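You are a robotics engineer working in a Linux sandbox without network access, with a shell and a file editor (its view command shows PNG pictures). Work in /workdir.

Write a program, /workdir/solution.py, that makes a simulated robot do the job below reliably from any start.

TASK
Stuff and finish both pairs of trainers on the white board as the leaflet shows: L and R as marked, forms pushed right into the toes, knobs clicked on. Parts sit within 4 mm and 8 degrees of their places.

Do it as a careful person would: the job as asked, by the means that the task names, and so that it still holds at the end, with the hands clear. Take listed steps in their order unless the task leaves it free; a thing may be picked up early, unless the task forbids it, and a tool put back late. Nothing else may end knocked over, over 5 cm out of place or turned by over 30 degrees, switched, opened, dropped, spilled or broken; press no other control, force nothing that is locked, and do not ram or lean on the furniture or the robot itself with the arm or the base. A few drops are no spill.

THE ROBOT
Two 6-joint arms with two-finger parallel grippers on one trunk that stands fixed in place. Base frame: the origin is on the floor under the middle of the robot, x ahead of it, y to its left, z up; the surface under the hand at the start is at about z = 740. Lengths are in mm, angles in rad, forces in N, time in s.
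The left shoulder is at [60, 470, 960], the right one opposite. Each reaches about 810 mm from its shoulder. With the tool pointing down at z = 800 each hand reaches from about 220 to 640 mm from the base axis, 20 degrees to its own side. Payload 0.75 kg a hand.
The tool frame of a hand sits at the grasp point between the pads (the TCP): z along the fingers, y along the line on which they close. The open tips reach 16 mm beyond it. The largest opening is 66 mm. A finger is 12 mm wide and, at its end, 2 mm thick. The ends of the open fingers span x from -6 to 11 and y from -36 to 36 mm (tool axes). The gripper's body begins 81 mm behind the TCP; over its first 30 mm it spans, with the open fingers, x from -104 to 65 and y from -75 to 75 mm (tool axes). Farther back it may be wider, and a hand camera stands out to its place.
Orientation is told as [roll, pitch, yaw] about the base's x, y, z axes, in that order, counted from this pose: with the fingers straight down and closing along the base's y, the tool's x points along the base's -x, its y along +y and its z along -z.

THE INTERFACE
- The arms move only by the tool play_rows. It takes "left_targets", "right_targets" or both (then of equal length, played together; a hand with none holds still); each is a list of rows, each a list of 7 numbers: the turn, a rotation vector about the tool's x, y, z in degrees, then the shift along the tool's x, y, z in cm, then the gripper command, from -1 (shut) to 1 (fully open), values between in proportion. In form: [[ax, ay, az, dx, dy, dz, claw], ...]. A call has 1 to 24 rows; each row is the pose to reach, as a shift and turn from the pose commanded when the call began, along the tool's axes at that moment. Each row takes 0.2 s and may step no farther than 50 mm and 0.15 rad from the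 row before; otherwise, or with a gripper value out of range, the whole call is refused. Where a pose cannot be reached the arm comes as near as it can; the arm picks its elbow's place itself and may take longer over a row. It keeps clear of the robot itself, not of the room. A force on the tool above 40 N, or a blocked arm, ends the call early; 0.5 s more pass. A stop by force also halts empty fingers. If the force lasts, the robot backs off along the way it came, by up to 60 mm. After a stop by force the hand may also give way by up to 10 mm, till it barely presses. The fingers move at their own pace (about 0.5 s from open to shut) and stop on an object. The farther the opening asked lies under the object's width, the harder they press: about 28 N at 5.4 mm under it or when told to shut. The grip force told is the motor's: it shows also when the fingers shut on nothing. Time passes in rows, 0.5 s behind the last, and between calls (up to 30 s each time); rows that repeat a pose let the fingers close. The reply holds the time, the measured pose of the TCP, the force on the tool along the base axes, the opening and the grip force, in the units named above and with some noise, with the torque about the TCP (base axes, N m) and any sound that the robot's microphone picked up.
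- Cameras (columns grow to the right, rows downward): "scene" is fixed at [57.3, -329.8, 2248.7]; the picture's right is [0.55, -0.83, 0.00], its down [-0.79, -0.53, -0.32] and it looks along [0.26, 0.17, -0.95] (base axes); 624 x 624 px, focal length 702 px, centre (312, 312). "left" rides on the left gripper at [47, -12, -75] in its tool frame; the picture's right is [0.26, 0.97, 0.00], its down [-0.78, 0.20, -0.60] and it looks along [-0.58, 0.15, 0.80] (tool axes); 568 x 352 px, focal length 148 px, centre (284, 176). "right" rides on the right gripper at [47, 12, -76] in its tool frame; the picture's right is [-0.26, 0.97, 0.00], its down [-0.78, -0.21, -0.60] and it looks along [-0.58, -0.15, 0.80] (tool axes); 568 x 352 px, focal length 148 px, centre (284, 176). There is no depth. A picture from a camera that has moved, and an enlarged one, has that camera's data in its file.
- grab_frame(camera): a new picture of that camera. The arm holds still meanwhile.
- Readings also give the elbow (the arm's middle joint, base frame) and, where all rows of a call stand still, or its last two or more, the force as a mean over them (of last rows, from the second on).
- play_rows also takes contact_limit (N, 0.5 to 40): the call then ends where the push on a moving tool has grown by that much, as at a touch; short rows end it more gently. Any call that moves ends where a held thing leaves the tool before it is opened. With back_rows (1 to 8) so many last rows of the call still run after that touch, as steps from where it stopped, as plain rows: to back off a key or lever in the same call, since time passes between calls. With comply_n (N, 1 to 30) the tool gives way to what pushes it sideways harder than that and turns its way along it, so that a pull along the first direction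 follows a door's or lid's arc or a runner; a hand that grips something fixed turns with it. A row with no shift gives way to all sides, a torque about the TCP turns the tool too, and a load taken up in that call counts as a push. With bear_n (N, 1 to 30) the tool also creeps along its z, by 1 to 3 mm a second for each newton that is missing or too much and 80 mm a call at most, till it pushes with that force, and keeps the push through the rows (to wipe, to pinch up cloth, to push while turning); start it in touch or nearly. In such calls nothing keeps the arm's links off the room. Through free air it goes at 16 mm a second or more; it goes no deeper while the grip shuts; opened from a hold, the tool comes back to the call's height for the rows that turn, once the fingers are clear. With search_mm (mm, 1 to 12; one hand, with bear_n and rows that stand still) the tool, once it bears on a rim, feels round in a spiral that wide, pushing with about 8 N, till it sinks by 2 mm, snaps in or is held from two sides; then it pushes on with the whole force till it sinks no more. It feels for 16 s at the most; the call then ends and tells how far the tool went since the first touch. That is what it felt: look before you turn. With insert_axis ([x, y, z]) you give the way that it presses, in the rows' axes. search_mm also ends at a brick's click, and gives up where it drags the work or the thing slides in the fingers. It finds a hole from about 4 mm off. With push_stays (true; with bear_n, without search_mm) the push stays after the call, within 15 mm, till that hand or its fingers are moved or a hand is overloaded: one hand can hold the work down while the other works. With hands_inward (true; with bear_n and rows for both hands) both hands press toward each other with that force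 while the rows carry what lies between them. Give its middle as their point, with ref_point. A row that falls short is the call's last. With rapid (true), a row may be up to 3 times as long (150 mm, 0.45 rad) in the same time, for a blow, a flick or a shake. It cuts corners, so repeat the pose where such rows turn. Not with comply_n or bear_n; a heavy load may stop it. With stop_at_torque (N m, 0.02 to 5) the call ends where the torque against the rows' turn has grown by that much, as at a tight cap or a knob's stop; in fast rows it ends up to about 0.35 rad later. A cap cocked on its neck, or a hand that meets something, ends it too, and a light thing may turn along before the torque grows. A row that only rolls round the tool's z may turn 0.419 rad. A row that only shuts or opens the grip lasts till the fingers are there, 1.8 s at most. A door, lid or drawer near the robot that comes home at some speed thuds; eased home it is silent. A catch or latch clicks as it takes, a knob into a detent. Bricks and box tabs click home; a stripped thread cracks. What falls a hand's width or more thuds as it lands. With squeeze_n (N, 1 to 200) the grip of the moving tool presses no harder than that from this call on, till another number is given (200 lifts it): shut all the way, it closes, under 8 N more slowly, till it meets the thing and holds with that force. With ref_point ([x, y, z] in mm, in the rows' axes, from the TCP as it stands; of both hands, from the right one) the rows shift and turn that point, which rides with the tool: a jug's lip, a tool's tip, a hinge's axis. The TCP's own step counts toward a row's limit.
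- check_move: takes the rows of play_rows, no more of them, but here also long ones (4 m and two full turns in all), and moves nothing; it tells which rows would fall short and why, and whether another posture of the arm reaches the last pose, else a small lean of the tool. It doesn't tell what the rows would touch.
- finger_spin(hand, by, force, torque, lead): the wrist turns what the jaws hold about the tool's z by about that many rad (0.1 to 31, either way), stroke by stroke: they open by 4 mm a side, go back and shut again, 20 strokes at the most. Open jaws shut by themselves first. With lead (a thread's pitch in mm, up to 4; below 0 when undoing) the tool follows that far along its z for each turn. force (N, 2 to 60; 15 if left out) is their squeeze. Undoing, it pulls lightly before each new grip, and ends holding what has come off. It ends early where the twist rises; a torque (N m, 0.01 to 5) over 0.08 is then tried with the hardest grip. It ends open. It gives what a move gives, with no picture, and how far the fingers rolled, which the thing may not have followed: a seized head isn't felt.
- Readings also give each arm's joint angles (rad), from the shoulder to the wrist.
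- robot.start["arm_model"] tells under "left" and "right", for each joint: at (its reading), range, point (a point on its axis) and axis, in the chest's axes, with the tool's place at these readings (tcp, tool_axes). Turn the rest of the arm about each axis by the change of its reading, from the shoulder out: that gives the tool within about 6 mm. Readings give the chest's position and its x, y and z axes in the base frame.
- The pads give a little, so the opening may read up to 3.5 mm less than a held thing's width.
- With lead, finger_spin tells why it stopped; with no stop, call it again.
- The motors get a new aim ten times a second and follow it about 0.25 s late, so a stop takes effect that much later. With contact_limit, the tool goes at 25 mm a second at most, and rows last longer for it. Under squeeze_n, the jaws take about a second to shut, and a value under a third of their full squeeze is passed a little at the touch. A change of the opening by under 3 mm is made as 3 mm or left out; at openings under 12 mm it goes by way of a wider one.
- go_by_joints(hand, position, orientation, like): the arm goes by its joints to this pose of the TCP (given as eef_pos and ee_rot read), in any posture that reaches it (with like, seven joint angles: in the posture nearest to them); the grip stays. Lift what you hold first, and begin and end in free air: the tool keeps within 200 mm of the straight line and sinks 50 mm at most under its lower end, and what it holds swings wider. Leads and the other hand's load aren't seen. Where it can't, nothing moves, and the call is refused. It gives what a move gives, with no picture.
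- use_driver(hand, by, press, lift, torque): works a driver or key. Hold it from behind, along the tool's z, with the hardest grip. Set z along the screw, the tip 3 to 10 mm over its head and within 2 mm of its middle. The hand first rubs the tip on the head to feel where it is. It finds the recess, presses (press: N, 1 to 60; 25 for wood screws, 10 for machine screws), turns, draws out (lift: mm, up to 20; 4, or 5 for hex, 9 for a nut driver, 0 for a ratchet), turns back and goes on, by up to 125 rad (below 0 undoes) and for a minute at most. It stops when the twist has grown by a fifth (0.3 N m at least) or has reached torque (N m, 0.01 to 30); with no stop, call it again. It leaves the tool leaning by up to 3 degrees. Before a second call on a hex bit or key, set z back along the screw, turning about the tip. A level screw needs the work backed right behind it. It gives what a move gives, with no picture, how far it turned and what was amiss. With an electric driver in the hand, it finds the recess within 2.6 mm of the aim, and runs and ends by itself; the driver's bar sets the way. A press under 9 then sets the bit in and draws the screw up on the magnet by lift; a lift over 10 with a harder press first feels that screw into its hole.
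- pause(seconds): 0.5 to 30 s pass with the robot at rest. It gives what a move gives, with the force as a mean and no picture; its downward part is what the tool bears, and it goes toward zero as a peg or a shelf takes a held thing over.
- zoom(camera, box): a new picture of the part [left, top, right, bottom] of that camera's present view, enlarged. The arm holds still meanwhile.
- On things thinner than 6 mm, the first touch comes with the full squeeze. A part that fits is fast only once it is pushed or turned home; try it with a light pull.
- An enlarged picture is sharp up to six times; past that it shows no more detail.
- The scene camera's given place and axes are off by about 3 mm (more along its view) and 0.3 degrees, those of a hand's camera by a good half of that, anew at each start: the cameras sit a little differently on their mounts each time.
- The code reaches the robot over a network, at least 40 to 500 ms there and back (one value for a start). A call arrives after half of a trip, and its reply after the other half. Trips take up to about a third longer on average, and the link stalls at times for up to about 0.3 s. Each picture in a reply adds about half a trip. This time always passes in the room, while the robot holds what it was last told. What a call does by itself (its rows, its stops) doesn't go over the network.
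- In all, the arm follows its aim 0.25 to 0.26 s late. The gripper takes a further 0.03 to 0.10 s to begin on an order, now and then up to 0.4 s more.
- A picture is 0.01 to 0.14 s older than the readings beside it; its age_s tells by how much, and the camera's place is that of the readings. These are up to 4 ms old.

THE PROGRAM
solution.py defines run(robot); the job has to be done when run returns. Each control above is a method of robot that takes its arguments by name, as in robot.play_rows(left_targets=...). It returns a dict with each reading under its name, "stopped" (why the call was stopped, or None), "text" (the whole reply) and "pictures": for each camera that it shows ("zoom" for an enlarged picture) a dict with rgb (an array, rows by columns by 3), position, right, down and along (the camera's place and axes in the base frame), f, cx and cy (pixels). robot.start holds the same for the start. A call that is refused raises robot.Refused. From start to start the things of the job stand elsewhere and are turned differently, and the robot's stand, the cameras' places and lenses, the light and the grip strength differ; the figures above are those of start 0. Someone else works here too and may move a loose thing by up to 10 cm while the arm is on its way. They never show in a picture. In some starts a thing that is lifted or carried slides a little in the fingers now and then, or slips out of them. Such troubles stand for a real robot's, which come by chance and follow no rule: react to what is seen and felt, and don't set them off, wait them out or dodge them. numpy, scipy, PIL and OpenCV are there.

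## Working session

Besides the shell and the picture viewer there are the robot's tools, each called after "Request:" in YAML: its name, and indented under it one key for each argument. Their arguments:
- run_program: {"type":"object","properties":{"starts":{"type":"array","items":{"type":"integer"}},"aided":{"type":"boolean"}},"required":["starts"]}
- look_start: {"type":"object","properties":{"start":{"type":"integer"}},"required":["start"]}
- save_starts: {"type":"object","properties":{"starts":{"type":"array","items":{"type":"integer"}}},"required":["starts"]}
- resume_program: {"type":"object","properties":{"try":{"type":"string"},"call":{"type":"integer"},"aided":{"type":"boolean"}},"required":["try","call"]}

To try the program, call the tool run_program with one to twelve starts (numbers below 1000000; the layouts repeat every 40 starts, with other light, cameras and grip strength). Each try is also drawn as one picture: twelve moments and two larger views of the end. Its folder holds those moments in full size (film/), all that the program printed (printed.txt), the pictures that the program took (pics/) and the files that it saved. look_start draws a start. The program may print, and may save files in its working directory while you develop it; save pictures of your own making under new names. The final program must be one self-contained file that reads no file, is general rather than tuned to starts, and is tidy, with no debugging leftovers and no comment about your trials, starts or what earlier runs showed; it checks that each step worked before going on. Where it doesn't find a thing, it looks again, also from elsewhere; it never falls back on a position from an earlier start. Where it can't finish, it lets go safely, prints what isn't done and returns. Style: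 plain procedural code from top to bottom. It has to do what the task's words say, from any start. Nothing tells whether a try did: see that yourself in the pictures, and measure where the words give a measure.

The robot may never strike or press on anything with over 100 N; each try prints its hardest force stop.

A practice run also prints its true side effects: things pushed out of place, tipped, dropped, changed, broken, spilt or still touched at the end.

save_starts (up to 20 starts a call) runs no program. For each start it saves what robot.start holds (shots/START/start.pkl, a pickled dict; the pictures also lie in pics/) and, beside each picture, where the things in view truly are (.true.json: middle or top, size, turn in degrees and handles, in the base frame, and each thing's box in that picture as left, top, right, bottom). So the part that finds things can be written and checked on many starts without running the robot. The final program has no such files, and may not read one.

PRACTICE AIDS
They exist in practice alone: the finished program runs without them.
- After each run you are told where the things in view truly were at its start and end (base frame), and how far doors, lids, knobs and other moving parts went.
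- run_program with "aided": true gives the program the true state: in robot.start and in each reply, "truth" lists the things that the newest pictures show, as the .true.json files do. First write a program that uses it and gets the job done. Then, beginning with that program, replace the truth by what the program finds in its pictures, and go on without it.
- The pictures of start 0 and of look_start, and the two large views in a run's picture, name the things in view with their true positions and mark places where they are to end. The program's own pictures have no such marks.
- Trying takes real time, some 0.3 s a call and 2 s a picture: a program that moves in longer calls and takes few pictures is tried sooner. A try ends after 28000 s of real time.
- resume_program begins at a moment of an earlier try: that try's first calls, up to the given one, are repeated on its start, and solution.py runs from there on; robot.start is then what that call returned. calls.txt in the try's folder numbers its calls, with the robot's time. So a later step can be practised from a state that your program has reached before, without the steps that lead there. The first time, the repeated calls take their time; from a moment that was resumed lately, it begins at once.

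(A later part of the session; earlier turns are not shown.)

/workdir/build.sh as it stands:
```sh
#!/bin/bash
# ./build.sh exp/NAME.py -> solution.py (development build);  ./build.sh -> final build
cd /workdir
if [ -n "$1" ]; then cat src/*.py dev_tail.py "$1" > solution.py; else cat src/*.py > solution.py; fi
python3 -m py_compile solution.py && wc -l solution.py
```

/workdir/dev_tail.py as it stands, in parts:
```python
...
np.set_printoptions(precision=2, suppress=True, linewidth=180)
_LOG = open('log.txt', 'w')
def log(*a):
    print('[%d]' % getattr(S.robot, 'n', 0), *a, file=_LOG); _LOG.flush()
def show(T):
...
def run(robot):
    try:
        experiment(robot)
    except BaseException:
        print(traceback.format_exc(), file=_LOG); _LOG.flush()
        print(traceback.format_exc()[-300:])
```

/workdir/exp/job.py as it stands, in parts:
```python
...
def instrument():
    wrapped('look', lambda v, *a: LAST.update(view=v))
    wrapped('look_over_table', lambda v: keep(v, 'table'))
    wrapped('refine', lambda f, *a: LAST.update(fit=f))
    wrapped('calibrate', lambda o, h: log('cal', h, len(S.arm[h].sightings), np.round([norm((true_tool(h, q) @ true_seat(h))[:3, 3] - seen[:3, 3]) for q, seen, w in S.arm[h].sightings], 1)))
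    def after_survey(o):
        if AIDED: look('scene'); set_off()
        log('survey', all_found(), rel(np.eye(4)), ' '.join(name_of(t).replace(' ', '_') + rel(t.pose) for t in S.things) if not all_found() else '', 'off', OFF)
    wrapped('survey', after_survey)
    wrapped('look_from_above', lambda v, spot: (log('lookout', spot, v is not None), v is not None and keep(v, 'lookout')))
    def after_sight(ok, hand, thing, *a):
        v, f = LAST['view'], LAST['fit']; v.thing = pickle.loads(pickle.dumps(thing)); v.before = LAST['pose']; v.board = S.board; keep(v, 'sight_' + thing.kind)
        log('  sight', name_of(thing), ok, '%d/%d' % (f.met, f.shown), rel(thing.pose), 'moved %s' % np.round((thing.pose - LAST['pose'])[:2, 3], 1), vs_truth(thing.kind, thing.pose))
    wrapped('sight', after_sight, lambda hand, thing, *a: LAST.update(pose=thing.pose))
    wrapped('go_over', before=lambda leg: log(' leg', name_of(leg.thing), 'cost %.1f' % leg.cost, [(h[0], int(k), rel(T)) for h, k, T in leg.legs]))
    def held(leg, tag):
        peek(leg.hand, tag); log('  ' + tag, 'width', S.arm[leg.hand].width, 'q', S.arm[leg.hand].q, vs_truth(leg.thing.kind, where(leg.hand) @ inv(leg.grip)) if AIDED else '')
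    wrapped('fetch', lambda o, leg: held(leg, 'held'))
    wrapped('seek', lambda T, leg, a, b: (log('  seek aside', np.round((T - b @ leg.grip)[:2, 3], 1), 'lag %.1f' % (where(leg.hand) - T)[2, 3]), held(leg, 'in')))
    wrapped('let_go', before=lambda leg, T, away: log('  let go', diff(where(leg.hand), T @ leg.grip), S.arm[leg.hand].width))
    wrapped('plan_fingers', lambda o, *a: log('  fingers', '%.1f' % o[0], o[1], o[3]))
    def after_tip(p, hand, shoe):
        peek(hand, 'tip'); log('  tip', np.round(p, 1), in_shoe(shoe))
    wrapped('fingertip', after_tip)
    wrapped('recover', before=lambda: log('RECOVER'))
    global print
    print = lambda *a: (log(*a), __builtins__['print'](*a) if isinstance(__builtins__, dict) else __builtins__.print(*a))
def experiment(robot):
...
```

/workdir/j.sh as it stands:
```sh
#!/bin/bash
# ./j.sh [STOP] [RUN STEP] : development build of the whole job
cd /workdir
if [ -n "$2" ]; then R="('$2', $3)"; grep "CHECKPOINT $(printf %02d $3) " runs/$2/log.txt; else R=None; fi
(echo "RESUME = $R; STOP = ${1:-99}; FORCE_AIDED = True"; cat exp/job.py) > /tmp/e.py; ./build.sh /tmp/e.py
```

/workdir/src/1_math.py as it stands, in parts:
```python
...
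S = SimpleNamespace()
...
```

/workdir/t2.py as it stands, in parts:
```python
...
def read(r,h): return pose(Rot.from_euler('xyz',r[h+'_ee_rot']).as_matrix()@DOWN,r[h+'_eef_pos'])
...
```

```bash
cd /workdir && cat src/8_job.py; cat last.py
```

```text
# ---------------------------------------------------------------- the steps
# Each of them does one round of work and tells whether the step is done.

PAIRS = (("black", "L"), ("black", "R"), ("orange", "L"), ("orange", "R"))


def the(kind, *which):
    if not known(kind, *which):
        raise Trouble("the %s is not to be seen" % " ".join([*which, kind]))
    return known(kind, *which)[0]


def shoe_of(bay):
    return the("shoe", *PAIRS[bay])


def is_near(T, goal, distance, angle):
    return norm((T - goal)[:2, 3]) < distance and abs(wrap(heading(T) - heading(goal))) < angle


def seat_shoe(bay):
    """Bring a shoe to its bay, look at it there and set it right."""
    shoe, goal = shoe_of(bay), bay_pose(bay)
    leg = plan(shoe, [from_over(goal)])
    if leg is None:
        raise Trouble("no way is free for the %s" % name_of(shoe))
    go_over(leg)
    shoe.placed = is_near(shoe.pose, goal, 2.0, 2.5 * DEG)
    if shoe.placed:
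        return True
    if is_near(shoe.pose, goal, 10, 6 * DEG):
        take(leg, 12)
        set_down(leg, goal)
    else:
        fetch(leg)
        set_down(leg, leg.path[-1])
    return False


def pass_ahead():
    """Move the orange left shoe to its own side now, if the black pair would bar its way."""
    shoe, goal = shoe_of(2), bay_pose(2)
    second, now = shoe_of(1), shoe_of(1).pose
    second.pose = bay_pose(1)
    later = plan(shoe, [from_over(goal)])
    second.pose = now
    if later is not None and later.cost < 11:
        return True
    spots = [spot for spot in resting_places(shoe, room_without(shoe), goal)
             if is_near(spot.path[-1], S.board @ shift(y=-320), 130, 35 * DEG)]
    leg = plan(shoe, spots) if spots else None
    if leg is None or advance(leg) and not set_down(leg, leg.path[-1]):
        return True
    return False


def leg_for(kind, places, bay):
    """The next leg for a form or knob for a bay, shared out so that the later bays are served well too."""
    the(kind)
    shoes = [shoe_of(i) for i in range(bay, 4)]
    legs = [[plan(thing, places(shoe), shoe) for thing in known(kind)] for shoe in shoes]
    costs = np.array([[40 if leg is None else leg.cost for leg in row] for row in legs], float)
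    costs[0] = 1.2 * costs[0] - 1000
    return legs[0][linear_sum_assignment(costs)[1][0]]


def put_form(bay):
    """Slip a form into the shoe, round end first."""
    shoe, leg = shoe_of(bay), leg_for("form", form_places, bay)
    if not advance(leg):
        return False
    path = leg.path @ leg.grip
    settle(leg.hand, path[0])
    glide(leg.hand, *path[1:], step=5)
    if apart(where(leg.hand), path[-1]) > 8:
        glide(leg.hand, *path[-2::-1], step=6)
        raise Trouble("the form jams in the %s" % name_of(shoe))
    check_hold(leg)
    forget(leg.thing)
    shoe.form = True
    let_go(leg, leg.path[-1], leg.path[0])
    return True


def fingers_into(shoe, choices):
    """Bring shut fingers over the collar; gives the hand and its path."""
    cost, hand, path, way = plan_fingers(shoe, choices)
    if not np.isfinite(cost):
        raise Trouble("no hand gets into the %s" % name_of(shoe))
    reach(hand, path[0], 0)
    settle(hand, path[0])
    return hand, path


def fingertip(hand, shoe):
    return (inv(shoe.pose) @ where(hand) @ TIP)[:3, 3]


def drag_form(bay):
    """Stroke the form forward until the fingers drop in behind it."""
    shoe = shoe_of(bay)
    hand, path = fingers_into(shoe, STROKES)
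    for _ in range(8):
        glide(hand, path[1], step=9)
        glide(hand, path[2], step=4)
        behind = fingertip(hand, shoe)[2] < 45
        glide(hand, *path[3:], step=3.5)
        if behind:
            break
    glide(hand, path[0])
    if not behind:
        raise Trouble("the form does not move in the %s" % name_of(shoe))
    return True


def push_form(bay):
    """Push the form right into the toe, and check how deep the fingers got."""
    shoe = shoe_of(bay)
    hand, path = fingers_into(shoe, [PUSH])
    glide(hand, *path[1:3], step=9)
    glide(hand, *path[3:-1], step=3)
    deepest = where(hand)
    glide(hand, path[-1], path[0], step=7)
    go_over(plan(shoe, [from_over(bay_pose(bay))]))
    return (inv(shoe.pose) @ deepest @ TIP)[0, 3] > -5


def click_knob(bay):
    """Set a knob on the shoe's post and press until it is heard to snap."""
    shoe, leg = shoe_of(bay), leg_for("knob", knob_places, bay)
    if not advance(leg):
        return False
    end = inv(shoe.pose) @ leg.path[-1]
    sight(leg.hand, shoe, 4)
    end = shoe.pose @ end
    S.snapped = False
    T = seek(leg, shift(z=14) @ end, shift(z=1) @ end)
    for beyond in (22, 30, 38, 46):
        if not S.snapped:
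            glide(leg.hand, shift(z=-beyond) @ T, step=4)
    glide(leg.hand, T, step=6)
    if not S.snapped:
        glide(leg.hand, leg.path[0] @ leg.grip, step=6)
        raise Trouble("the knob does not click on the %s" % name_of(shoe))
    forget(leg.thing)
    shoe.knob = True
    let_go(leg, end, shift(z=HOVER) @ end)
    return True


def slide_in(thing, places, rim, rest):
    """Bring the ring or the card over its peg or slot, lower it past the rim, let go and look at it."""
    leg = plan(thing, places)
    if not advance(leg):
        return False
    end = leg.path[-1]
    lowest = apply(end, SOLID[thing.kind])[:, 2].min()
    seek(leg, shift(z=TABLE + rim + 4 - lowest) @ end, end)
    let_go(leg, rest, leg.path[0])
    thing.placed = sight(leg.hand, thing, 4) and is_near(thing.pose, rest, 4, 8 * DEG)
    return True


def hang_ring(colour):
    return slide_in(the("ring", colour), ring_places(colour), PEG_TOP, S.board @ shift(*PEGS[colour], BOARD_TOP))


def slot_card():
    return slide_in(the("card"), card_places(), SLOT_TOP, S.board @ shift(SLOT, 0, BOARD_TOP))


def get_ready():
    for hand in SIDE:
        jump(hand, park_angles(hand))
    if not find_board():
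        raise Trouble("the board is not to be seen")
    S.room = bare_room()
    for hand in SIDE:
        calibrate(hand)
    survey()
    return True


def list_steps():
    """The job in the leaflet's order: what is to be done, the step and its arguments."""
    names = ["the %s %s trainer" % pair for pair in PAIRS]
    steps = [("finding the board and the parts", get_ready)]
    for bay, name in enumerate(names):
        steps += [("making way", pass_ahead)] * (bay == 1) + [(name + " in its bay", seat_shoe, bay)]
    for bay, name in enumerate(names):
        steps += [("a form in the toe of " + name, step, bay) for step in (put_form, drag_form, push_form, seat_shoe)]
    for bay, name in enumerate(names):
        steps += [("a knob on " + name, step, bay) for step in (click_knob, seat_shoe)]
    steps += [("the %s ring on its peg" % colour, hang_ring, colour) for colour in PEGS]
    return steps + [("the card in its slot", slot_card)]


def persist(step, *arguments):
    """Repeat a step until it is done, starting afresh after trouble. Tells whether it got done."""
    troubles, muddled = 0, False
    for _ in range(14):
        try:
            if muddled:
                recover()
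            muddled = False
            if step(*arguments):
                return True
        except (Trouble, S.robot.Refused) as trouble:
            print("Trouble:", trouble)
            troubles, muddled = troubles + 1, True
            if troubles > 4:
                break
    return False


def run(robot):
    start_arms(robot)
    start_cameras()
    S.things, steps = [], list_steps()
    while steps and persist(*steps[0][1:]):
        steps.pop(0)
    park(*SIDE)
    print("Not done: " + "; ".join(dict.fromkeys(step[0] for step in steps)) if steps else "All done.")
"python3 last.py [tagglob] [cols] [scale] [run]: sheet of kept views of the newest run + its log"
exec(open('/workdir/off.py').read())
a=sys.argv[1:]+[None]*4
run=a[3] or sorted(glob.glob('/workdir/runs/*'))[-1].split('/')[-1]
print(run);print(open(f'/workdir/runs/{run}/log.txt').read()[-5000:])
V=views(run,a[0] or '*');ims=[]
for v in V:
    im=img(v,.6)
    if im.shape[0]>400: im=cv2.resize(im,(568,568),interpolation=cv2.INTER_AREA)[108:460]
    ims.append(cv2.putText(im.copy(),f'{v.call} {v.tag}',(4,16),0,.55,(255,255,0),1))
if ims: util.sheet(ims,'/workdir/w/a.png',int(a[1] or 3),float(a[2] or .8))
```

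```bash
cd /workdir && python3 - <<'E'
s=open('dev_tail.py').read()
s=s.replace("""    print('[%d]' % getattr(S.robot, 'n', 0), *a, file=_LOG); _LOG.flush()""","""    _print('[%d]' % getattr(S.robot, 'n', 0), *a, file=_LOG); _LOG.flush()""")
s=s.replace("_LOG = open('log.txt', 'w')","_LOG = open('log.txt', 'w'); _print = print")
s=s.replace("print(traceback.format_exc(), file=_LOG)","_print(traceback.format_exc(), file=_LOG)").replace("        print(traceback.format_exc()[-300:])","        _print(traceback.format_exc()[-300:])")
open('dev_tail.py','w').write(s)
s=open('exp/job.py').read()
s=s.replace("""print = lambda *a: (log(*a), __builtins__['print'](*a) if isinstance(__builtins__, dict) else __builtins__.print(*a))""","""print = lambda *a: (log(*a), _print(*a))""")
open('exp/job.py','w').write(s)
E
./j.sh 10; ls runs | tail -3
```

```text
1813 solution.py
040_start6
041_start0
041_start4
```

Request:
run_program:
  starts: [0,4]
  aided: true

```text
start 0: the program ran to its end; ended at 400 s after 292 calls; force stops 0; side effects: none; picture: runs/042_start0/film.png
truly, at the start (base frame, mm): small black trainer middle [519.0, -297.0, 787.0], turned -91.0 degrees; small shoe form middle [325.0, 401.0, 756.0], turned 115.0 degrees; small black trainer middle [537.0, 396.0, 787.0], turned -108.0 degrees; small shoe form middle [346.0, 266.0, 756.0], turned -178.0 degrees; small orange trainer middle [518.0, 232.0, 787.0], turned -83.0 degrees; small shoe form middle [343.0, -305.0, 756.0], turned -3.0 degrees; small orange trainer middle [615.0, -448.0, 787.0], turned 75.0 degrees; small shoe form middle [412.0, -503.0, 756.0], turned -51.0 degrees; black size ring middle [330.0, -93.0, 747.0], turned 17.0 degrees; orange size ring middle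 [291.0, -39.0, 747.0], turned -9.0 degrees; yellow lot card middle [306.0, -212.0, 782.0], turned -7.0 degrees; lacing knob middle [340.0, 165.0, 746.0], turned -17.0 degrees; lacing knob middle [315.0, 103.0, 746.0], turned -178.0 degrees; lacing knob middle [274.0, 27.0, 746.0], turned -160.0 degrees; lacing knob middle [344.0, -41.0, 746.0], turned 88.0 degrees; small orange left trainer tongue middle [520.0, 233.0, 805.0], turned to 0.0 degrees (shut -40.0, open 75.0)
truly, at the end (base frame, mm): small black trainer middle [490.0, 114.0, 795.0], turned -90.0 degrees; small shoe form middle [325.0, 401.0, 756.0], turned 115.0 degrees; small black trainer middle [489.0, 16.0, 795.0], turned -88.0 degrees; small shoe form middle [346.0, 266.0, 756.0], turned -178.0 degrees; small orange trainer middle [491.0, -87.0, 795.0], turned -90.0 degrees; small shoe form middle [343.0, -305.0, 756.0], turned -3.0 degrees; small orange trainer middle [491.0, -198.0, 802.0], turned -70.0 degrees; small shoe form middle [412.0, -503.0, 756.0], turned -51.0 degrees; black size ring middle [330.0, -93.0, 747.0], turned 17.0 degrees; orange size ring middle [291.0, -39.0, 747.0], turned -9.0 degrees; yellow lot card middle [306.0, -212.0, 782.0], turned -7.0 degrees; lacing knob middle [340.0, 165.0, 746.0], turned -17.0 degrees; lacing knob middle [315.0, 103.0, 746.0], turned -178.0 degrees; lacing knob middle [274.0, 27.0, 746.0], turned -160.0 degrees; lacing knob middle [344.0, -41.0, 746.0], turned 88.0 degrees
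truly, parts that move: small orange left trainer tongue turns from -40 (shut) to 75 (open) degrees: 0 at the start, -1.2 to 16.1 on the way, 1.8 at the end; small black left trainer tongue turns from -40 (shut) to 75 (open) degrees: 0 at the start, 0 to 4 on the way, 1 at the end; small black right trainer tongue turns from -40 (shut) to 75 (open) degrees: 0 at the start, 0 to 0.4 on the way, 0.1 at the end; small orange right trainer tongue turns from -40 (shut) to 75 (open) degrees: 0 at the start, 0 to 0.4 on the way, 0.4 at the end
Trouble: the orange R shoe is not where it was
Trouble: the orange R shoe is not where it was
Trouble: the orange R shoe is not where it was
Trouble: the orange R shoe is not where it was
Trouble: the orange R shoe is not where it was
FAILED at 5 the orange R trainer in its bay
                                        ~~~~~~~^^^
  File "solution.py", line 1461, in shoe_of
    return the("shoe", *PAIRS[bay])
  File "solution.py", line 1456, in the
    raise Trouble("the %s is not to be seen" % " ".join([*which, kind]))
<run_path>.Trouble: the orange R shoe is not to be seen

start 4: the program ran to its end; ended at 422 s after 240 calls; force stops 0; side effects: none; picture: runs/042_start4/film.png
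truly, at the start (base frame, mm): small black trainer middle [555.0, -238.0, 787.0], turned -92.0 degrees; small shoe form middle [279.0, 430.0, 756.0], turned 134.0 degrees; small black trainer middle [517.0, 418.0, 787.0], turned -78.0 degrees; small shoe form middle [322.0, 282.0, 756.0], turned 176.0 degrees; small orange trainer middle [518.0, 279.0, 787.0], turned -86.0 degrees; small shoe form middle [348.0, -262.0, 756.0], turned 30.0 degrees; small orange trainer middle [535.0, -459.0, 787.0], turned -37.0 degrees; small shoe form middle [346.0, -470.0, 756.0], turned 162.0 degrees; black size ring middle [324.0, -105.0, 747.0], turned 1.0 degrees; orange size ring middle [315.0, -33.0, 747.0], turned 50.0 degrees; yellow lot card middle [312.0, -163.0, 782.0], turned -5.0 degrees; lacing knob middle [339.0, 122.0, 746.0], turned -93.0 degrees; lacing knob middle [312.0, 194.0, 746.0], turned 67.0 degrees; lacing knob middle [335.0, 60.0, 746.0], turned 130.0 degrees; lacing knob middle [283.0, 55.0, 746.0], turned -167.0 degrees; card stand middle [312.0, -163.0, 749.0], turned -5.0 degrees
truly, at the end (base frame, mm): small black trainer middle [490.0, 166.0, 795.0], turned -90.0 degrees; small shoe form middle [279.0, 430.0, 756.0], turned 134.0 degrees; small black trainer middle [490.0, 65.0, 795.0], turned -91.0 degrees; small shoe form middle [322.0, 282.0, 756.0], turned 176.0 degrees; small orange trainer middle [490.0, -34.0, 795.0], turned -90.0 degrees; small shoe form middle [348.0, -262.0, 756.0], turned 30.0 degrees; small orange trainer middle [488.0, -146.0, 801.0], turned -72.0 degrees; small shoe form middle [346.0, -470.0, 756.0], turned 162.0 degrees; black size ring middle [324.0, -105.0, 747.0], turned 1.0 degrees; orange size ring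 middle [315.0, -33.0, 747.0], turned 50.0 degrees; yellow lot card middle [312.0, -163.0, 782.0], turned -5.0 degrees; lacing knob middle [339.0, 122.0, 746.0], turned -93.0 degrees; lacing knob middle [312.0, 194.0, 746.0], turned 67.0 degrees; lacing knob middle [335.0, 60.0, 746.0], turned 130.0 degrees; lacing knob middle [283.0, 55.0, 746.0], turned -167.0 degrees
truly, parts that move: small orange left trainer tongue turns from -40 (shut) to 75 (open) degrees: 0 at the start, 0 to 0.3 on the way, 0.2 at the end; small black left trainer tongue turns from -40 (shut) to 75 (open) degrees: 0 at the start, 0 to 2.3 on the way, 0.7 at the end; small black right trainer tongue turns from -40 (shut) to 75 (open) degrees: 0 at the start, 0 to 0.7 on the way, 0.6 at the end; small orange right trainer tongue turns from -40 (shut) to 75 (open) degrees: 0 at the start, 0 to 0.5 on the way, 0.4 at the end
Trouble: the orange R shoe is not where it was
Trouble: the orange R shoe is not where it was
Trouble: the orange R shoe is not where it was
Trouble: the orange R shoe is not where it was
Trouble: the orange R shoe is not where it was
FAILED at 5 the orange R trainer in its bay
                                        ~~~~~~~^^^
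  File "solution.py", line 1461, in shoe_of
    return the("shoe", *PAIRS[bay])
  File "solution.py", line 1456, in the
    raise Trouble("the %s is not to be seen" % " ".join([*which, kind]))
<run_path>.Trouble: the orange R shoe is not to be seen
```

```bash
cd /workdir && cut -c1-230 runs/042_start0/log.txt | head -70; echo; cut -c1-230 runs/042_start4/log.txt | head -70
```

```text
[0] STEP 0 get_ready () cpu 0
[19] cal left 7 [0.1 0.1 0.2 0.3 0.3 0.2 0.2]
[35] cal right 7 [0.1 0.2 0.2 0.3 0.1 0.3 0.1]
[45] survey True (-492.7 28.3 -740.0 @-0.1)  off [5.91 7.38 0.  ]
[45] CHECKPOINT 01 call 45 clock 67.2
[45] STEP 1 seat_shoe (0,) cpu 7
[45]  leg black L shoe cost 7.1 [('r', 3, '(-35.0 -50.0 16.0 @90.0)'), ('l', 175, '(3.3 150.0 8.0 @-0.0)')]
[47]   sight black L shoe True 71/82 (31.4 -261.7 -0.1 @-0.6) moved [ 0.2 -0.5] truth-me [ 0.1 -0.7  0.1] yaw -0.5 tilt 0/0
[57]   held width 21.8 q [ 0.79  0.78  0.95  0.13  1.26 -0.75] truth-me [-0.3  0.5 -1.5] yaw -1.1 tilt 2/0
[59]   let go dp [-0.5  0.2 -0.3] dr [ 0.2  0.3 -0. ] 21.8
[61]  leg black L shoe cost 3.2 [('l', 175, '(3.3 150.0 8.0 @-0.0)')]
[66]   sight black L shoe True 69/82 (-36.8 -49.8 16.0 @88.7) moved [-1.8  0.2] truth-me [ 0.8 -0.4  0. ] yaw 0.1 tilt 0/0
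[77]   held width 18.7 q [ 0.46  0.83  0.94  0.6   1.27 -1.5 ] truth-me [ 0.4 -1.2 -1.6] yaw -0.3 tilt 0/0
[81]   let go dp [1.2 2.4 0.3] dr [-0.1  0.4  0.5] 18.7
[83]  leg black L shoe cost 3.0 [('l', 3, '(3.3 150.0 8.0 @-0.0)')]
[85]   sight black L shoe True 62/82 (1.9 152.2 8.0 @0.5) moved [-1.4  2.2] truth-me [ 0.5 -1.6  0. ] yaw 0.4 tilt 0/0
[94]   let go dp [ 0.5 -0.8  0.3] dr [-0.3 -0.2  0.1] 21.8
[96]  leg black L shoe cost 3.0 [('l', 3, '(3.3 150.0 8.0 @-0.0)')]
[98]   sight black L shoe True 62/82 (3.2 149.6 8.0 @0.1) moved [-0.1 -0.4] truth-me [ 0.3 -0.9  0. ] yaw -0.3 tilt 0/0
[98] CHECKPOINT 02 call 98 clock 151.7
[98] STEP 2 pass_ahead () cpu 8
[98] CHECKPOINT 03 call 98 clock 151.7
[98] STEP 3 seat_shoe (1,) cpu 8
[98]  leg black R shoe cost 3.1 [('l', 214, '(3.3 50.0 8.0 @-0.0)')]
[100]   sight black R shoe True 64/79 (49.8 430.8 -0.1 @-18.0) moved [-0.1 -0.2] truth-me [ 1.2 -0.2  0.1] yaw -0.1 tilt 0/0
[107]   held width 19.0 q [ 0.75  0.89  0.78  0.08  1.02 -0.04] truth-me [ 2.1 -0.  -2.7] yaw 2.0 tilt 4/0
[112]   let go dp [1.4 0.5 2.9] dr [-0.4 -0.4  0.2] 19.0
[114]  leg black R shoe cost 3.1 [('l', 214, '(3.3 50.0 8.0 @-0.0)')]
[116]   sight black R shoe True 63/80 (2.7 47.8 8.0 @-0.1) moved [-0.6 -2.2] truth-me [0.5 0.9 0. ] yaw -0.0 tilt 0/0
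[129]   let go dp [ 0.5 -0.3  2.9] dr [-0.6  0.2  0.2] 19.0
[131]  leg black R shoe cost 3.1 [('l', 214, '(3.3 50.0 8.0 @-0.0)')]
[133]   sight black R shoe True 62/77 (2.0 51.9 8.0 @1.8) moved [-1.3  1.9] truth-me [0.2 0.8 0. ] yaw 0.0 tilt 0/0
[145]   let go dp [1.4 0.6 2.6] dr [-0.2 -0.  -0.1] 18.7
[147]  leg black R shoe cost 3.1 [('l', 214, '(3.3 50.0 8.0 @-0.0)')]
[149]   sight black R shoe True 68/82 (3.7 47.6 8.0 @1.9) moved [ 0.4 -2.4] truth-me [-0.5  0.1  0. ] yaw -0.0 tilt 0/0
[160]   let go dp [-0.5 -1.3  4.3] dr [-0.3 -0.1 -0.1] 19.0
[162]  leg black R shoe cost 3.1 [('l', 214, '(3.3 50.0 8.0 @-0.0)')]
[164]   sight black R shoe True 66/80 (1.4 49.8 8.0 @2.4) moved [-1.9 -0.2] truth-me [0.8 0.9 0. ] yaw -0.5 tilt 0/0
[164] CHECKPOINT 04 call 164 clock 232.4
[164] STEP 4 seat_shoe (2,) cpu 9
[164]  leg orange L shoe cost 3.8 [('l', 208, '(3.3 -50.0 8.0 @-0.0)')]
[166]   sight orange L shoe True 63/69 (31.1 267.1 -0.1 @6.6) moved [ 0.4 -0.6] truth-me [ 0.5 -0.5  0.1] yaw 0.3 tilt 0/0
[173]   held width 20.4 q [ 0.81  0.99  0.75  0.35  0.61 -0.41] truth-me [ 1.2 -1.4 -1.3] yaw 2.5 tilt 2/0
[178]   let go dp [ 1.1 -0.5  1.7] dr [-0.2  0.   0.1] 20.4
[180]  leg orange L shoe cost 3.0 [('r', 33, '(3.3 -50.0 8.0 @-0.0)')]
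[184]   sight orange L shoe True 63/82 (6.3 -49.8 8.0 @1.9) moved [3.  0.2] truth-me [ 0.7 -0.6  0. ] yaw -0.0 tilt 0/0
[194]   let go dp [ 3.  -1.3  3.2] dr [ 0.1 -0.5 -0.2] 18.7
[196]  leg orange L shoe cost 3.0 [('r', 33, '(3.3 -50.0 8.0 @-0.0)')]
[198]   sight orange L shoe True 66/82 (6.4 -53.0 8.0 @0.2) moved [ 3.1 -3. ] truth-me [ 0.6 -0.4  0. ] yaw -0.3 tilt 0/0
[205]   let go dp [ 2.  -0.8  0.4] dr [ 0.3 -0.1 -0.4] 18.7
[207]  leg orange L shoe cost 3.0 [('r', 33, '(3.3 -50.0 8.0 @-0.0)')]
[209]   sight orange L shoe True 69/82 (4.7 -52.9 8.0 @1.2) moved [ 1.4 -2.9] truth-me [ 0.3 -0.5  0. ] yaw -0.3 tilt 0/0
[218]   let go dp [ 0.5 -0.8  2.5] dr [ 0.2 -0.1 -0.5] 18.7
[220]  leg orange L shoe cost 3.0 [('r', 33, '(3.3 -50.0 8.0 @-0.0)')]
[222]   sight orange L shoe True 64/82 (4.3 -51.6 8.0 @-0.3) moved [ 1.  -1.6] truth-me [-0.3 -0.7  0. ] yaw 0.1 tilt 0/0
[222] CHECKPOINT 05 call 222 clock 322.8
[222] STEP 5 seat_shoe (3,) cpu 10
[222]  leg orange R shoe cost 3.0 [('r', 3, '(3.3 -150.0 8.0 @-0.0)')]
[224]   sight orange R shoe True 62/82 (127.8 -412.5 -0.0 @164.8) moved [0.1 0. ] truth-me [-0.5 -1.   0. ] yaw 0.1 tilt 0/0
[231]   held width 20.7 q [ 0.6   0.65  1.22 -0.16  1.11  0.71] truth-me [  2.7 -13.6  -6.6] yaw 18.9 tilt 9/0
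[233]   let go dp [3.4 0.8 7.2] dr [ 0.2 -0.9  0.3] 20.7
[235]  leg orange R shoe cost 3.0 [('r', 3, '(3.3 -150.0 8.0 @-0.0)')]
[237]   sight orange R shoe False 24/82 (3.3 -150.0 8.0 @-0.0) moved [0. 0.] truth-me [  0.5 -13.3   7. ] yaw 19.9 tilt 2/0
[238]   sight orange R shoe False 12/82 (3.3 -150.0 8.0 @-0.0) moved [0. 0.] truth-me [  0.5 -13.3   7. ] yaw 19.9 tilt 2/0
[238] Trouble: the orange R shoe is not where it was
[238] RECOVER
[248] survey True (-492.7 28.3 -740.0 @-0.1)  off [5.91 7.38 0.  ]
[248]  leg orange R shoe cost 3.0 [('r', 3, '(3.3 -150.0 8.0 @-0.0)')]
[250]   sight orange R shoe False 40/82 (5.7 -162.1 8.1 @20.3) moved [0. 0.] truth-me [-2.2 -1.1  6.9] yaw -0.4 tilt 2/0
[251]   sight orange R shoe False 39/82 (5.7 -162.1 8.1 @20.3) moved [0. 0.] truth-me [-2.2 -1.1  6.9] yaw -0.4 tilt 2/0

[0] STEP 0 get_ready () cpu 0
[18] cal left 7 [0.3 0.2 0.2 0.3 0.4 0.2 0.1]
[33] cal right 7 [0.2 0.2 0.4 0.2 0.2 0.3 0.1]
[43] lookout [ 314.06 -247.14  740.  ] True
[46] lookout [312.73 532.86 740.  ] True
[48] lookout [453.18 273.1  740.  ] True
[50] lookout [313.18 272.86 740.  ] True
[52] lookout [312.95 402.86 740.  ] True
[55] lookout [ 314.51 -507.14  740.  ] True
[58] lookout [452.95 403.1  740.  ] True
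[61] lookout [ 313.84 -117.14  740.  ] True
[63] lookout [ 314.29 -377.14  740.  ] True
[65] lookout [ 574.06 -246.7   740.  ] True
[68] lookout [573.18 273.3  740.  ] True
[71] lookout [ 574.29 -376.7   740.  ] True
[74] lookout [313.62  12.86 740.  ] True
[75] survey True (-483.6 -12.3 -740.0 @-0.1)  off [-3.35 -2.42  0.  ]
[75] CHECKPOINT 01 call 75 clock 149.3
[75] STEP 1 seat_shoe (0,) cpu 11
[75]  leg black L shoe cost 7.0 [('r', 213, '(-35.0 -50.0 16.0 @120.0)'), ('l', 164, '(3.3 150.0 8.0 @-0.0)')]
[79]   sight black L shoe True 46/76 (68.6 -252.6 -0.1 @-2.1) moved [0.6 0. ] truth-me [-1.  -1.1  0.1] yaw 0.0 tilt 0/0
[88]   held width 18.8 q [ 0.89  0.81  0.89  0.08  1.22 -0.47] truth-me [-0.9 -1.3 -1.8] yaw 1.0 tilt 3/0
[91]   let go dp [-1.6  2.   1.8] dr [ 0.3 -0.2 -0.2] 18.8
[93]  leg black L shoe cost 3.1 [('l', 164, '(3.3 150.0 8.0 @-0.0)')]
[98]   sight black L shoe True 76/82 (-39.2 -50.8 16.0 @120.0) moved [-4.2 -0.8] truth-me [0.1 0.3 0. ] yaw -0.1 tilt 0/0
[107]   held width 18.5 q [ 0.42  0.87  0.82  0.45  1.5  -1.64] truth-me [ 1.1 -0.8 -0.4] yaw -0.3 tilt 1/0
[112]   let go dp [2.  0.6 0. ] dr [-0.3  0.2  0.4] 18.5
[114]  leg black L shoe cost 3.0 [('l', 3, '(3.3 150.0 8.0 @-0.0)')]
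[116]   sight black L shoe True 71/82 (5.3 150.6 8.0 @0.1) moved [2.  0.6] truth-me [-0.  -1.2  0. ] yaw -0.2 tilt 0/0
[126]   let go dp [-0.1  1.2  0.5] dr [ 0.1 -0.  -0. ] 21.8
[128]  leg black L shoe cost 3.0 [('l', 3, '(3.3 150.0 8.0 @-0.0)')]
[130]   sight black L shoe True 67/82 (2.0 151.5 8.0 @0.2) moved [-1.3  1.5] truth-me [ 1.3 -1.   0. ] yaw -0.3 tilt 0/0
[130] CHECKPOINT 02 call 130 clock 251.7
[130] STEP 2 pass_ahead () cpu 13
[130] CHECKPOINT 03 call 130 clock 251.7
[130] STEP 3 seat_shoe (1,) cpu 13
[130]  leg black R shoe cost 3.1 [('l', 4, '(3.3 50.0 8.0 @-0.0)')]
[132]   sight black R shoe True 69/81 (30.3 403.4 -0.4 @12.7) moved [0.7 0. ] truth-me [ 0.4 -1.1  0.4] yaw -0.8 tilt 0/0
[139]   held width 21.8 q [ 0.79  0.87  0.85 -0.29  1.16  0.95] truth-me [ 0.9  0.3 -3.7] yaw -1.1 tilt 3/0
[144]   let go dp [ 0.3 -0.8  0.5] dr [ 0.  -0.1 -0.8] 21.8
[146]  leg black R shoe cost 3.1 [('l', 4, '(3.3 50.0 8.0 @-0.0)')]
[148]   sight black R shoe True 61/77 (3.2 49.5 8.0 @-0.7) moved [-0.1 -0.5] truth-me [-0.  -0.1  0. ] yaw -0.4 tilt 0/0
[148] CHECKPOINT 04 call 148 clock 279.8
[148] STEP 4 seat_shoe (2,) cpu 13
[148]  leg orange L shoe cost 3.4 [('l', 206, '(3.3 -50.0 8.0 @-0.0)')]
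[150]   sight orange L shoe True 76/82 (30.7 264.0 -0.4 @3.6) moved [-0.4 -0.6] truth-me [ 0.8 -0.6  0.4] yaw 0.3 tilt 0/0
[159]   held width 18.5 q [ 0.76  0.98  0.7   0.23  0.91 -0.3 ] truth-me [ 0.4  0.  -0.7] yaw -0.9 tilt 1/0
[163]   let go dp [-0.2  0.5  0.2] dr [-0.1  0.6  0.6] 18.5
[165]  leg orange L shoe cost 3.1 [('r', 14, '(3.3 -50.0 8.0 @-0.0)')]
[170]   sight orange L shoe True 54/64 (3.2 -48.0 8.0 @-0.7) moved [-0.1  2. ] truth-me [-0.2 -1.5  0. ] yaw 0.6 tilt 0/0
[170] CHECKPOINT 05 call 170 clock 321.9
[170] STEP 5 seat_shoe (3,) cpu 14
[170]  leg orange R shoe cost 3.0 [('r', 3, '(3.3 -150.0 8.0 @-0.0)')]
[172]   sight orange R shoe True 62/82 (48.5 -473.4 0.1 @53.0) moved [ 0.2 -0.2] truth-me [-1.3 -1.3 -0.1] yaw -0.1 tilt 0/0
[182]   held width 20.7 q [ 0.68  0.74  1.05 -0.15  1.16  0.69] truth-me [ -0.2 -12.7  -2.6] yaw 17.1 tilt 4/0
[185]   let go dp [0.8 0.9 5.6] dr [ 0.2 -0.6  0.6] 20.7
[187]  leg orange R shoe cost 3.0 [('r', 3, '(3.3 -150.0 8.0 @-0.0)')]
[189]   sight orange R shoe False 15/78 (3.3 -150.0 8.0 @-0.0) moved [0. 0.] truth-me [ -2.5 -11.6   6. ] yaw 17.9 tilt 4/0
[190]   sight orange R shoe False 9/82 (3.3 -150.0 8.0 @-0.0) moved [0. 0.] truth-me [ -2.5 -11.6   6. ] yaw 17.9 tilt 4/0
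[190] Trouble: the orange R shoe is not where it was
[190] RECOVER
[199] survey True (-483.6 -12.3 -740.0 @-0.1)  off [-3.35 -2.42  0.  ]
[199]  leg orange R shoe cost 3.0 [('r', 3, '(3.3 -150.0 8.0 @-0.0)')]
[201]   sight orange R shoe False 43/81 (3.6 -168.4 8.8 @19.5) moved [0. 0.] truth-me [-2.8  6.1  5.2] yaw -1.6 tilt 4/0
[202]   sight orange R shoe False 37/81 (3.6 -168.4 8.8 @19.5) moved [0. 0.] truth-me [-2.8  6.1  5.2] yaw -1.6 tilt 4/0
[202] Trouble: the orange R shoe is not where it was
[202] RECOVER
[211] survey True (-483.6 -12.3 -740.0 @-0.1)  off [-3.35 -2.42  0.  ]
[211]  leg orange R shoe cost 3.0 [('r', 3, '(3.3 -150.0 8.0 @-0.0)')]
[213]   sight orange R shoe False 33/82 (3.5 -168.0 8.9 @19.5) moved [0. 0.] truth-me [-2.7  5.9  5.1] yaw -1.6 tilt 4/0
```

```bash
cd /workdir && cat off.py; ls runs/042_start4 | head -80; python3 last.py held 3 .8 042_start4 >/dev/null
```

```text
"offline helper: loads the real code"
import pickle,glob,json,sys
import util
for f in sorted(glob.glob('/workdir/src/*.py')): exec(compile(open(f).read(),f,'exec'))
np.set_printoptions(precision=2,suppress=True,linewidth=200)
def getview(path):
    d=pickle.load(open(path,'rb'))
    v=make_view(dict(rgb=d['rgb'],f=d['f'],cx=d['centre'][0]+.5,cy=d['centre'][1]+.5),d['place'])
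    for k,x in d.items():
        if k!='rgb': setattr(v,k,x)
    return v
def views(run,tag='*'): return [getview(p) for p in sorted(glob.glob(f'/workdir/runs/{run}/v*_{tag}.pkl'))]
def img(v,g=0.7,mask=False):
    im=(255*(v.rgb/255)**g).astype(np.uint8)
    if mask: im[~v.free]=im[~v.free]//2+np.array([90,0,0],np.uint8)
    return im
def draw(im,v,P,col=(255,255,0),r=0,k=1):
    uv,d=pixels(v,np.asarray(P)[...,:3].reshape(-1,3))
    for (a,b),z in zip(uv,d):
        if z>5 and abs(a)<3000 and abs(b)<3000: cv2.circle(im,(int(round((a+.5)*k-.5)),int(round((b+.5)*k-.5))),r,col,-1)
    return im
def show(T):
    return '(%.1f %.1f %.1f | %s)' % (*T[:3, 3], np.round(Rotation.from_matrix(T[:3, :3]).as_euler('xyz', degrees=True), 1))
def true_pose(t):
    return flat(*t['centre'][:2], (t['yaw'] + 90) * DEG, t['foot_top_z'][0])
def loadck(run,name):
    n,d=pickle.load(open(f'/workdir/runs/{run}/ck_{name}.pkl','rb'));vars(S).update(d);return n
calls.txt
ck_01.pkl
ck_02.pkl
ck_03.pkl
ck_04.pkl
ck_05.pkl
film
film.png
log.txt
pics
printed.txt
solution.py
v0041_table.pkl
v0043_lookout.pkl
v0046_lookout.pkl
v0048_lookout.pkl
v0050_lookout.pkl
v0052_lookout.pkl
v0055_lookout.pkl
v0058_lookout.pkl
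v0061_lookout.pkl
v0063_lookout.pkl
v0065_lookout.pkl
v0068_lookout.pkl
v0071_lookout.pkl
v0074_lookout.pkl
v0079_sight_shoe.pkl
v0088_held.pkl
v0098_sight_shoe.pkl
v0107_held.pkl
v0116_sight_shoe.pkl
v0130_sight_shoe.pkl
v0132_sight_shoe.pkl
v0139_held.pkl
v0148_sight_shoe.pkl
v0150_sight_shoe.pkl
v0159_held.pkl
v0170_sight_shoe.pkl
v0172_sight_shoe.pkl
v0182_held.pkl
v0189_sight_shoe.pkl
v0190_sight_shoe.pkl
v0198_table.pkl
v0201_sight_shoe.pkl
v0202_sight_shoe.pkl
v0210_table.pkl
v0213_sight_shoe.pkl
v0214_sight_shoe.pkl
v0222_table.pkl
v0225_sight_shoe.pkl
v0226_sight_shoe.pkl
v0234_table.pkl
v0237_sight_shoe.pkl
v0238_sight_shoe.pkl
v0240_end.pkl
```

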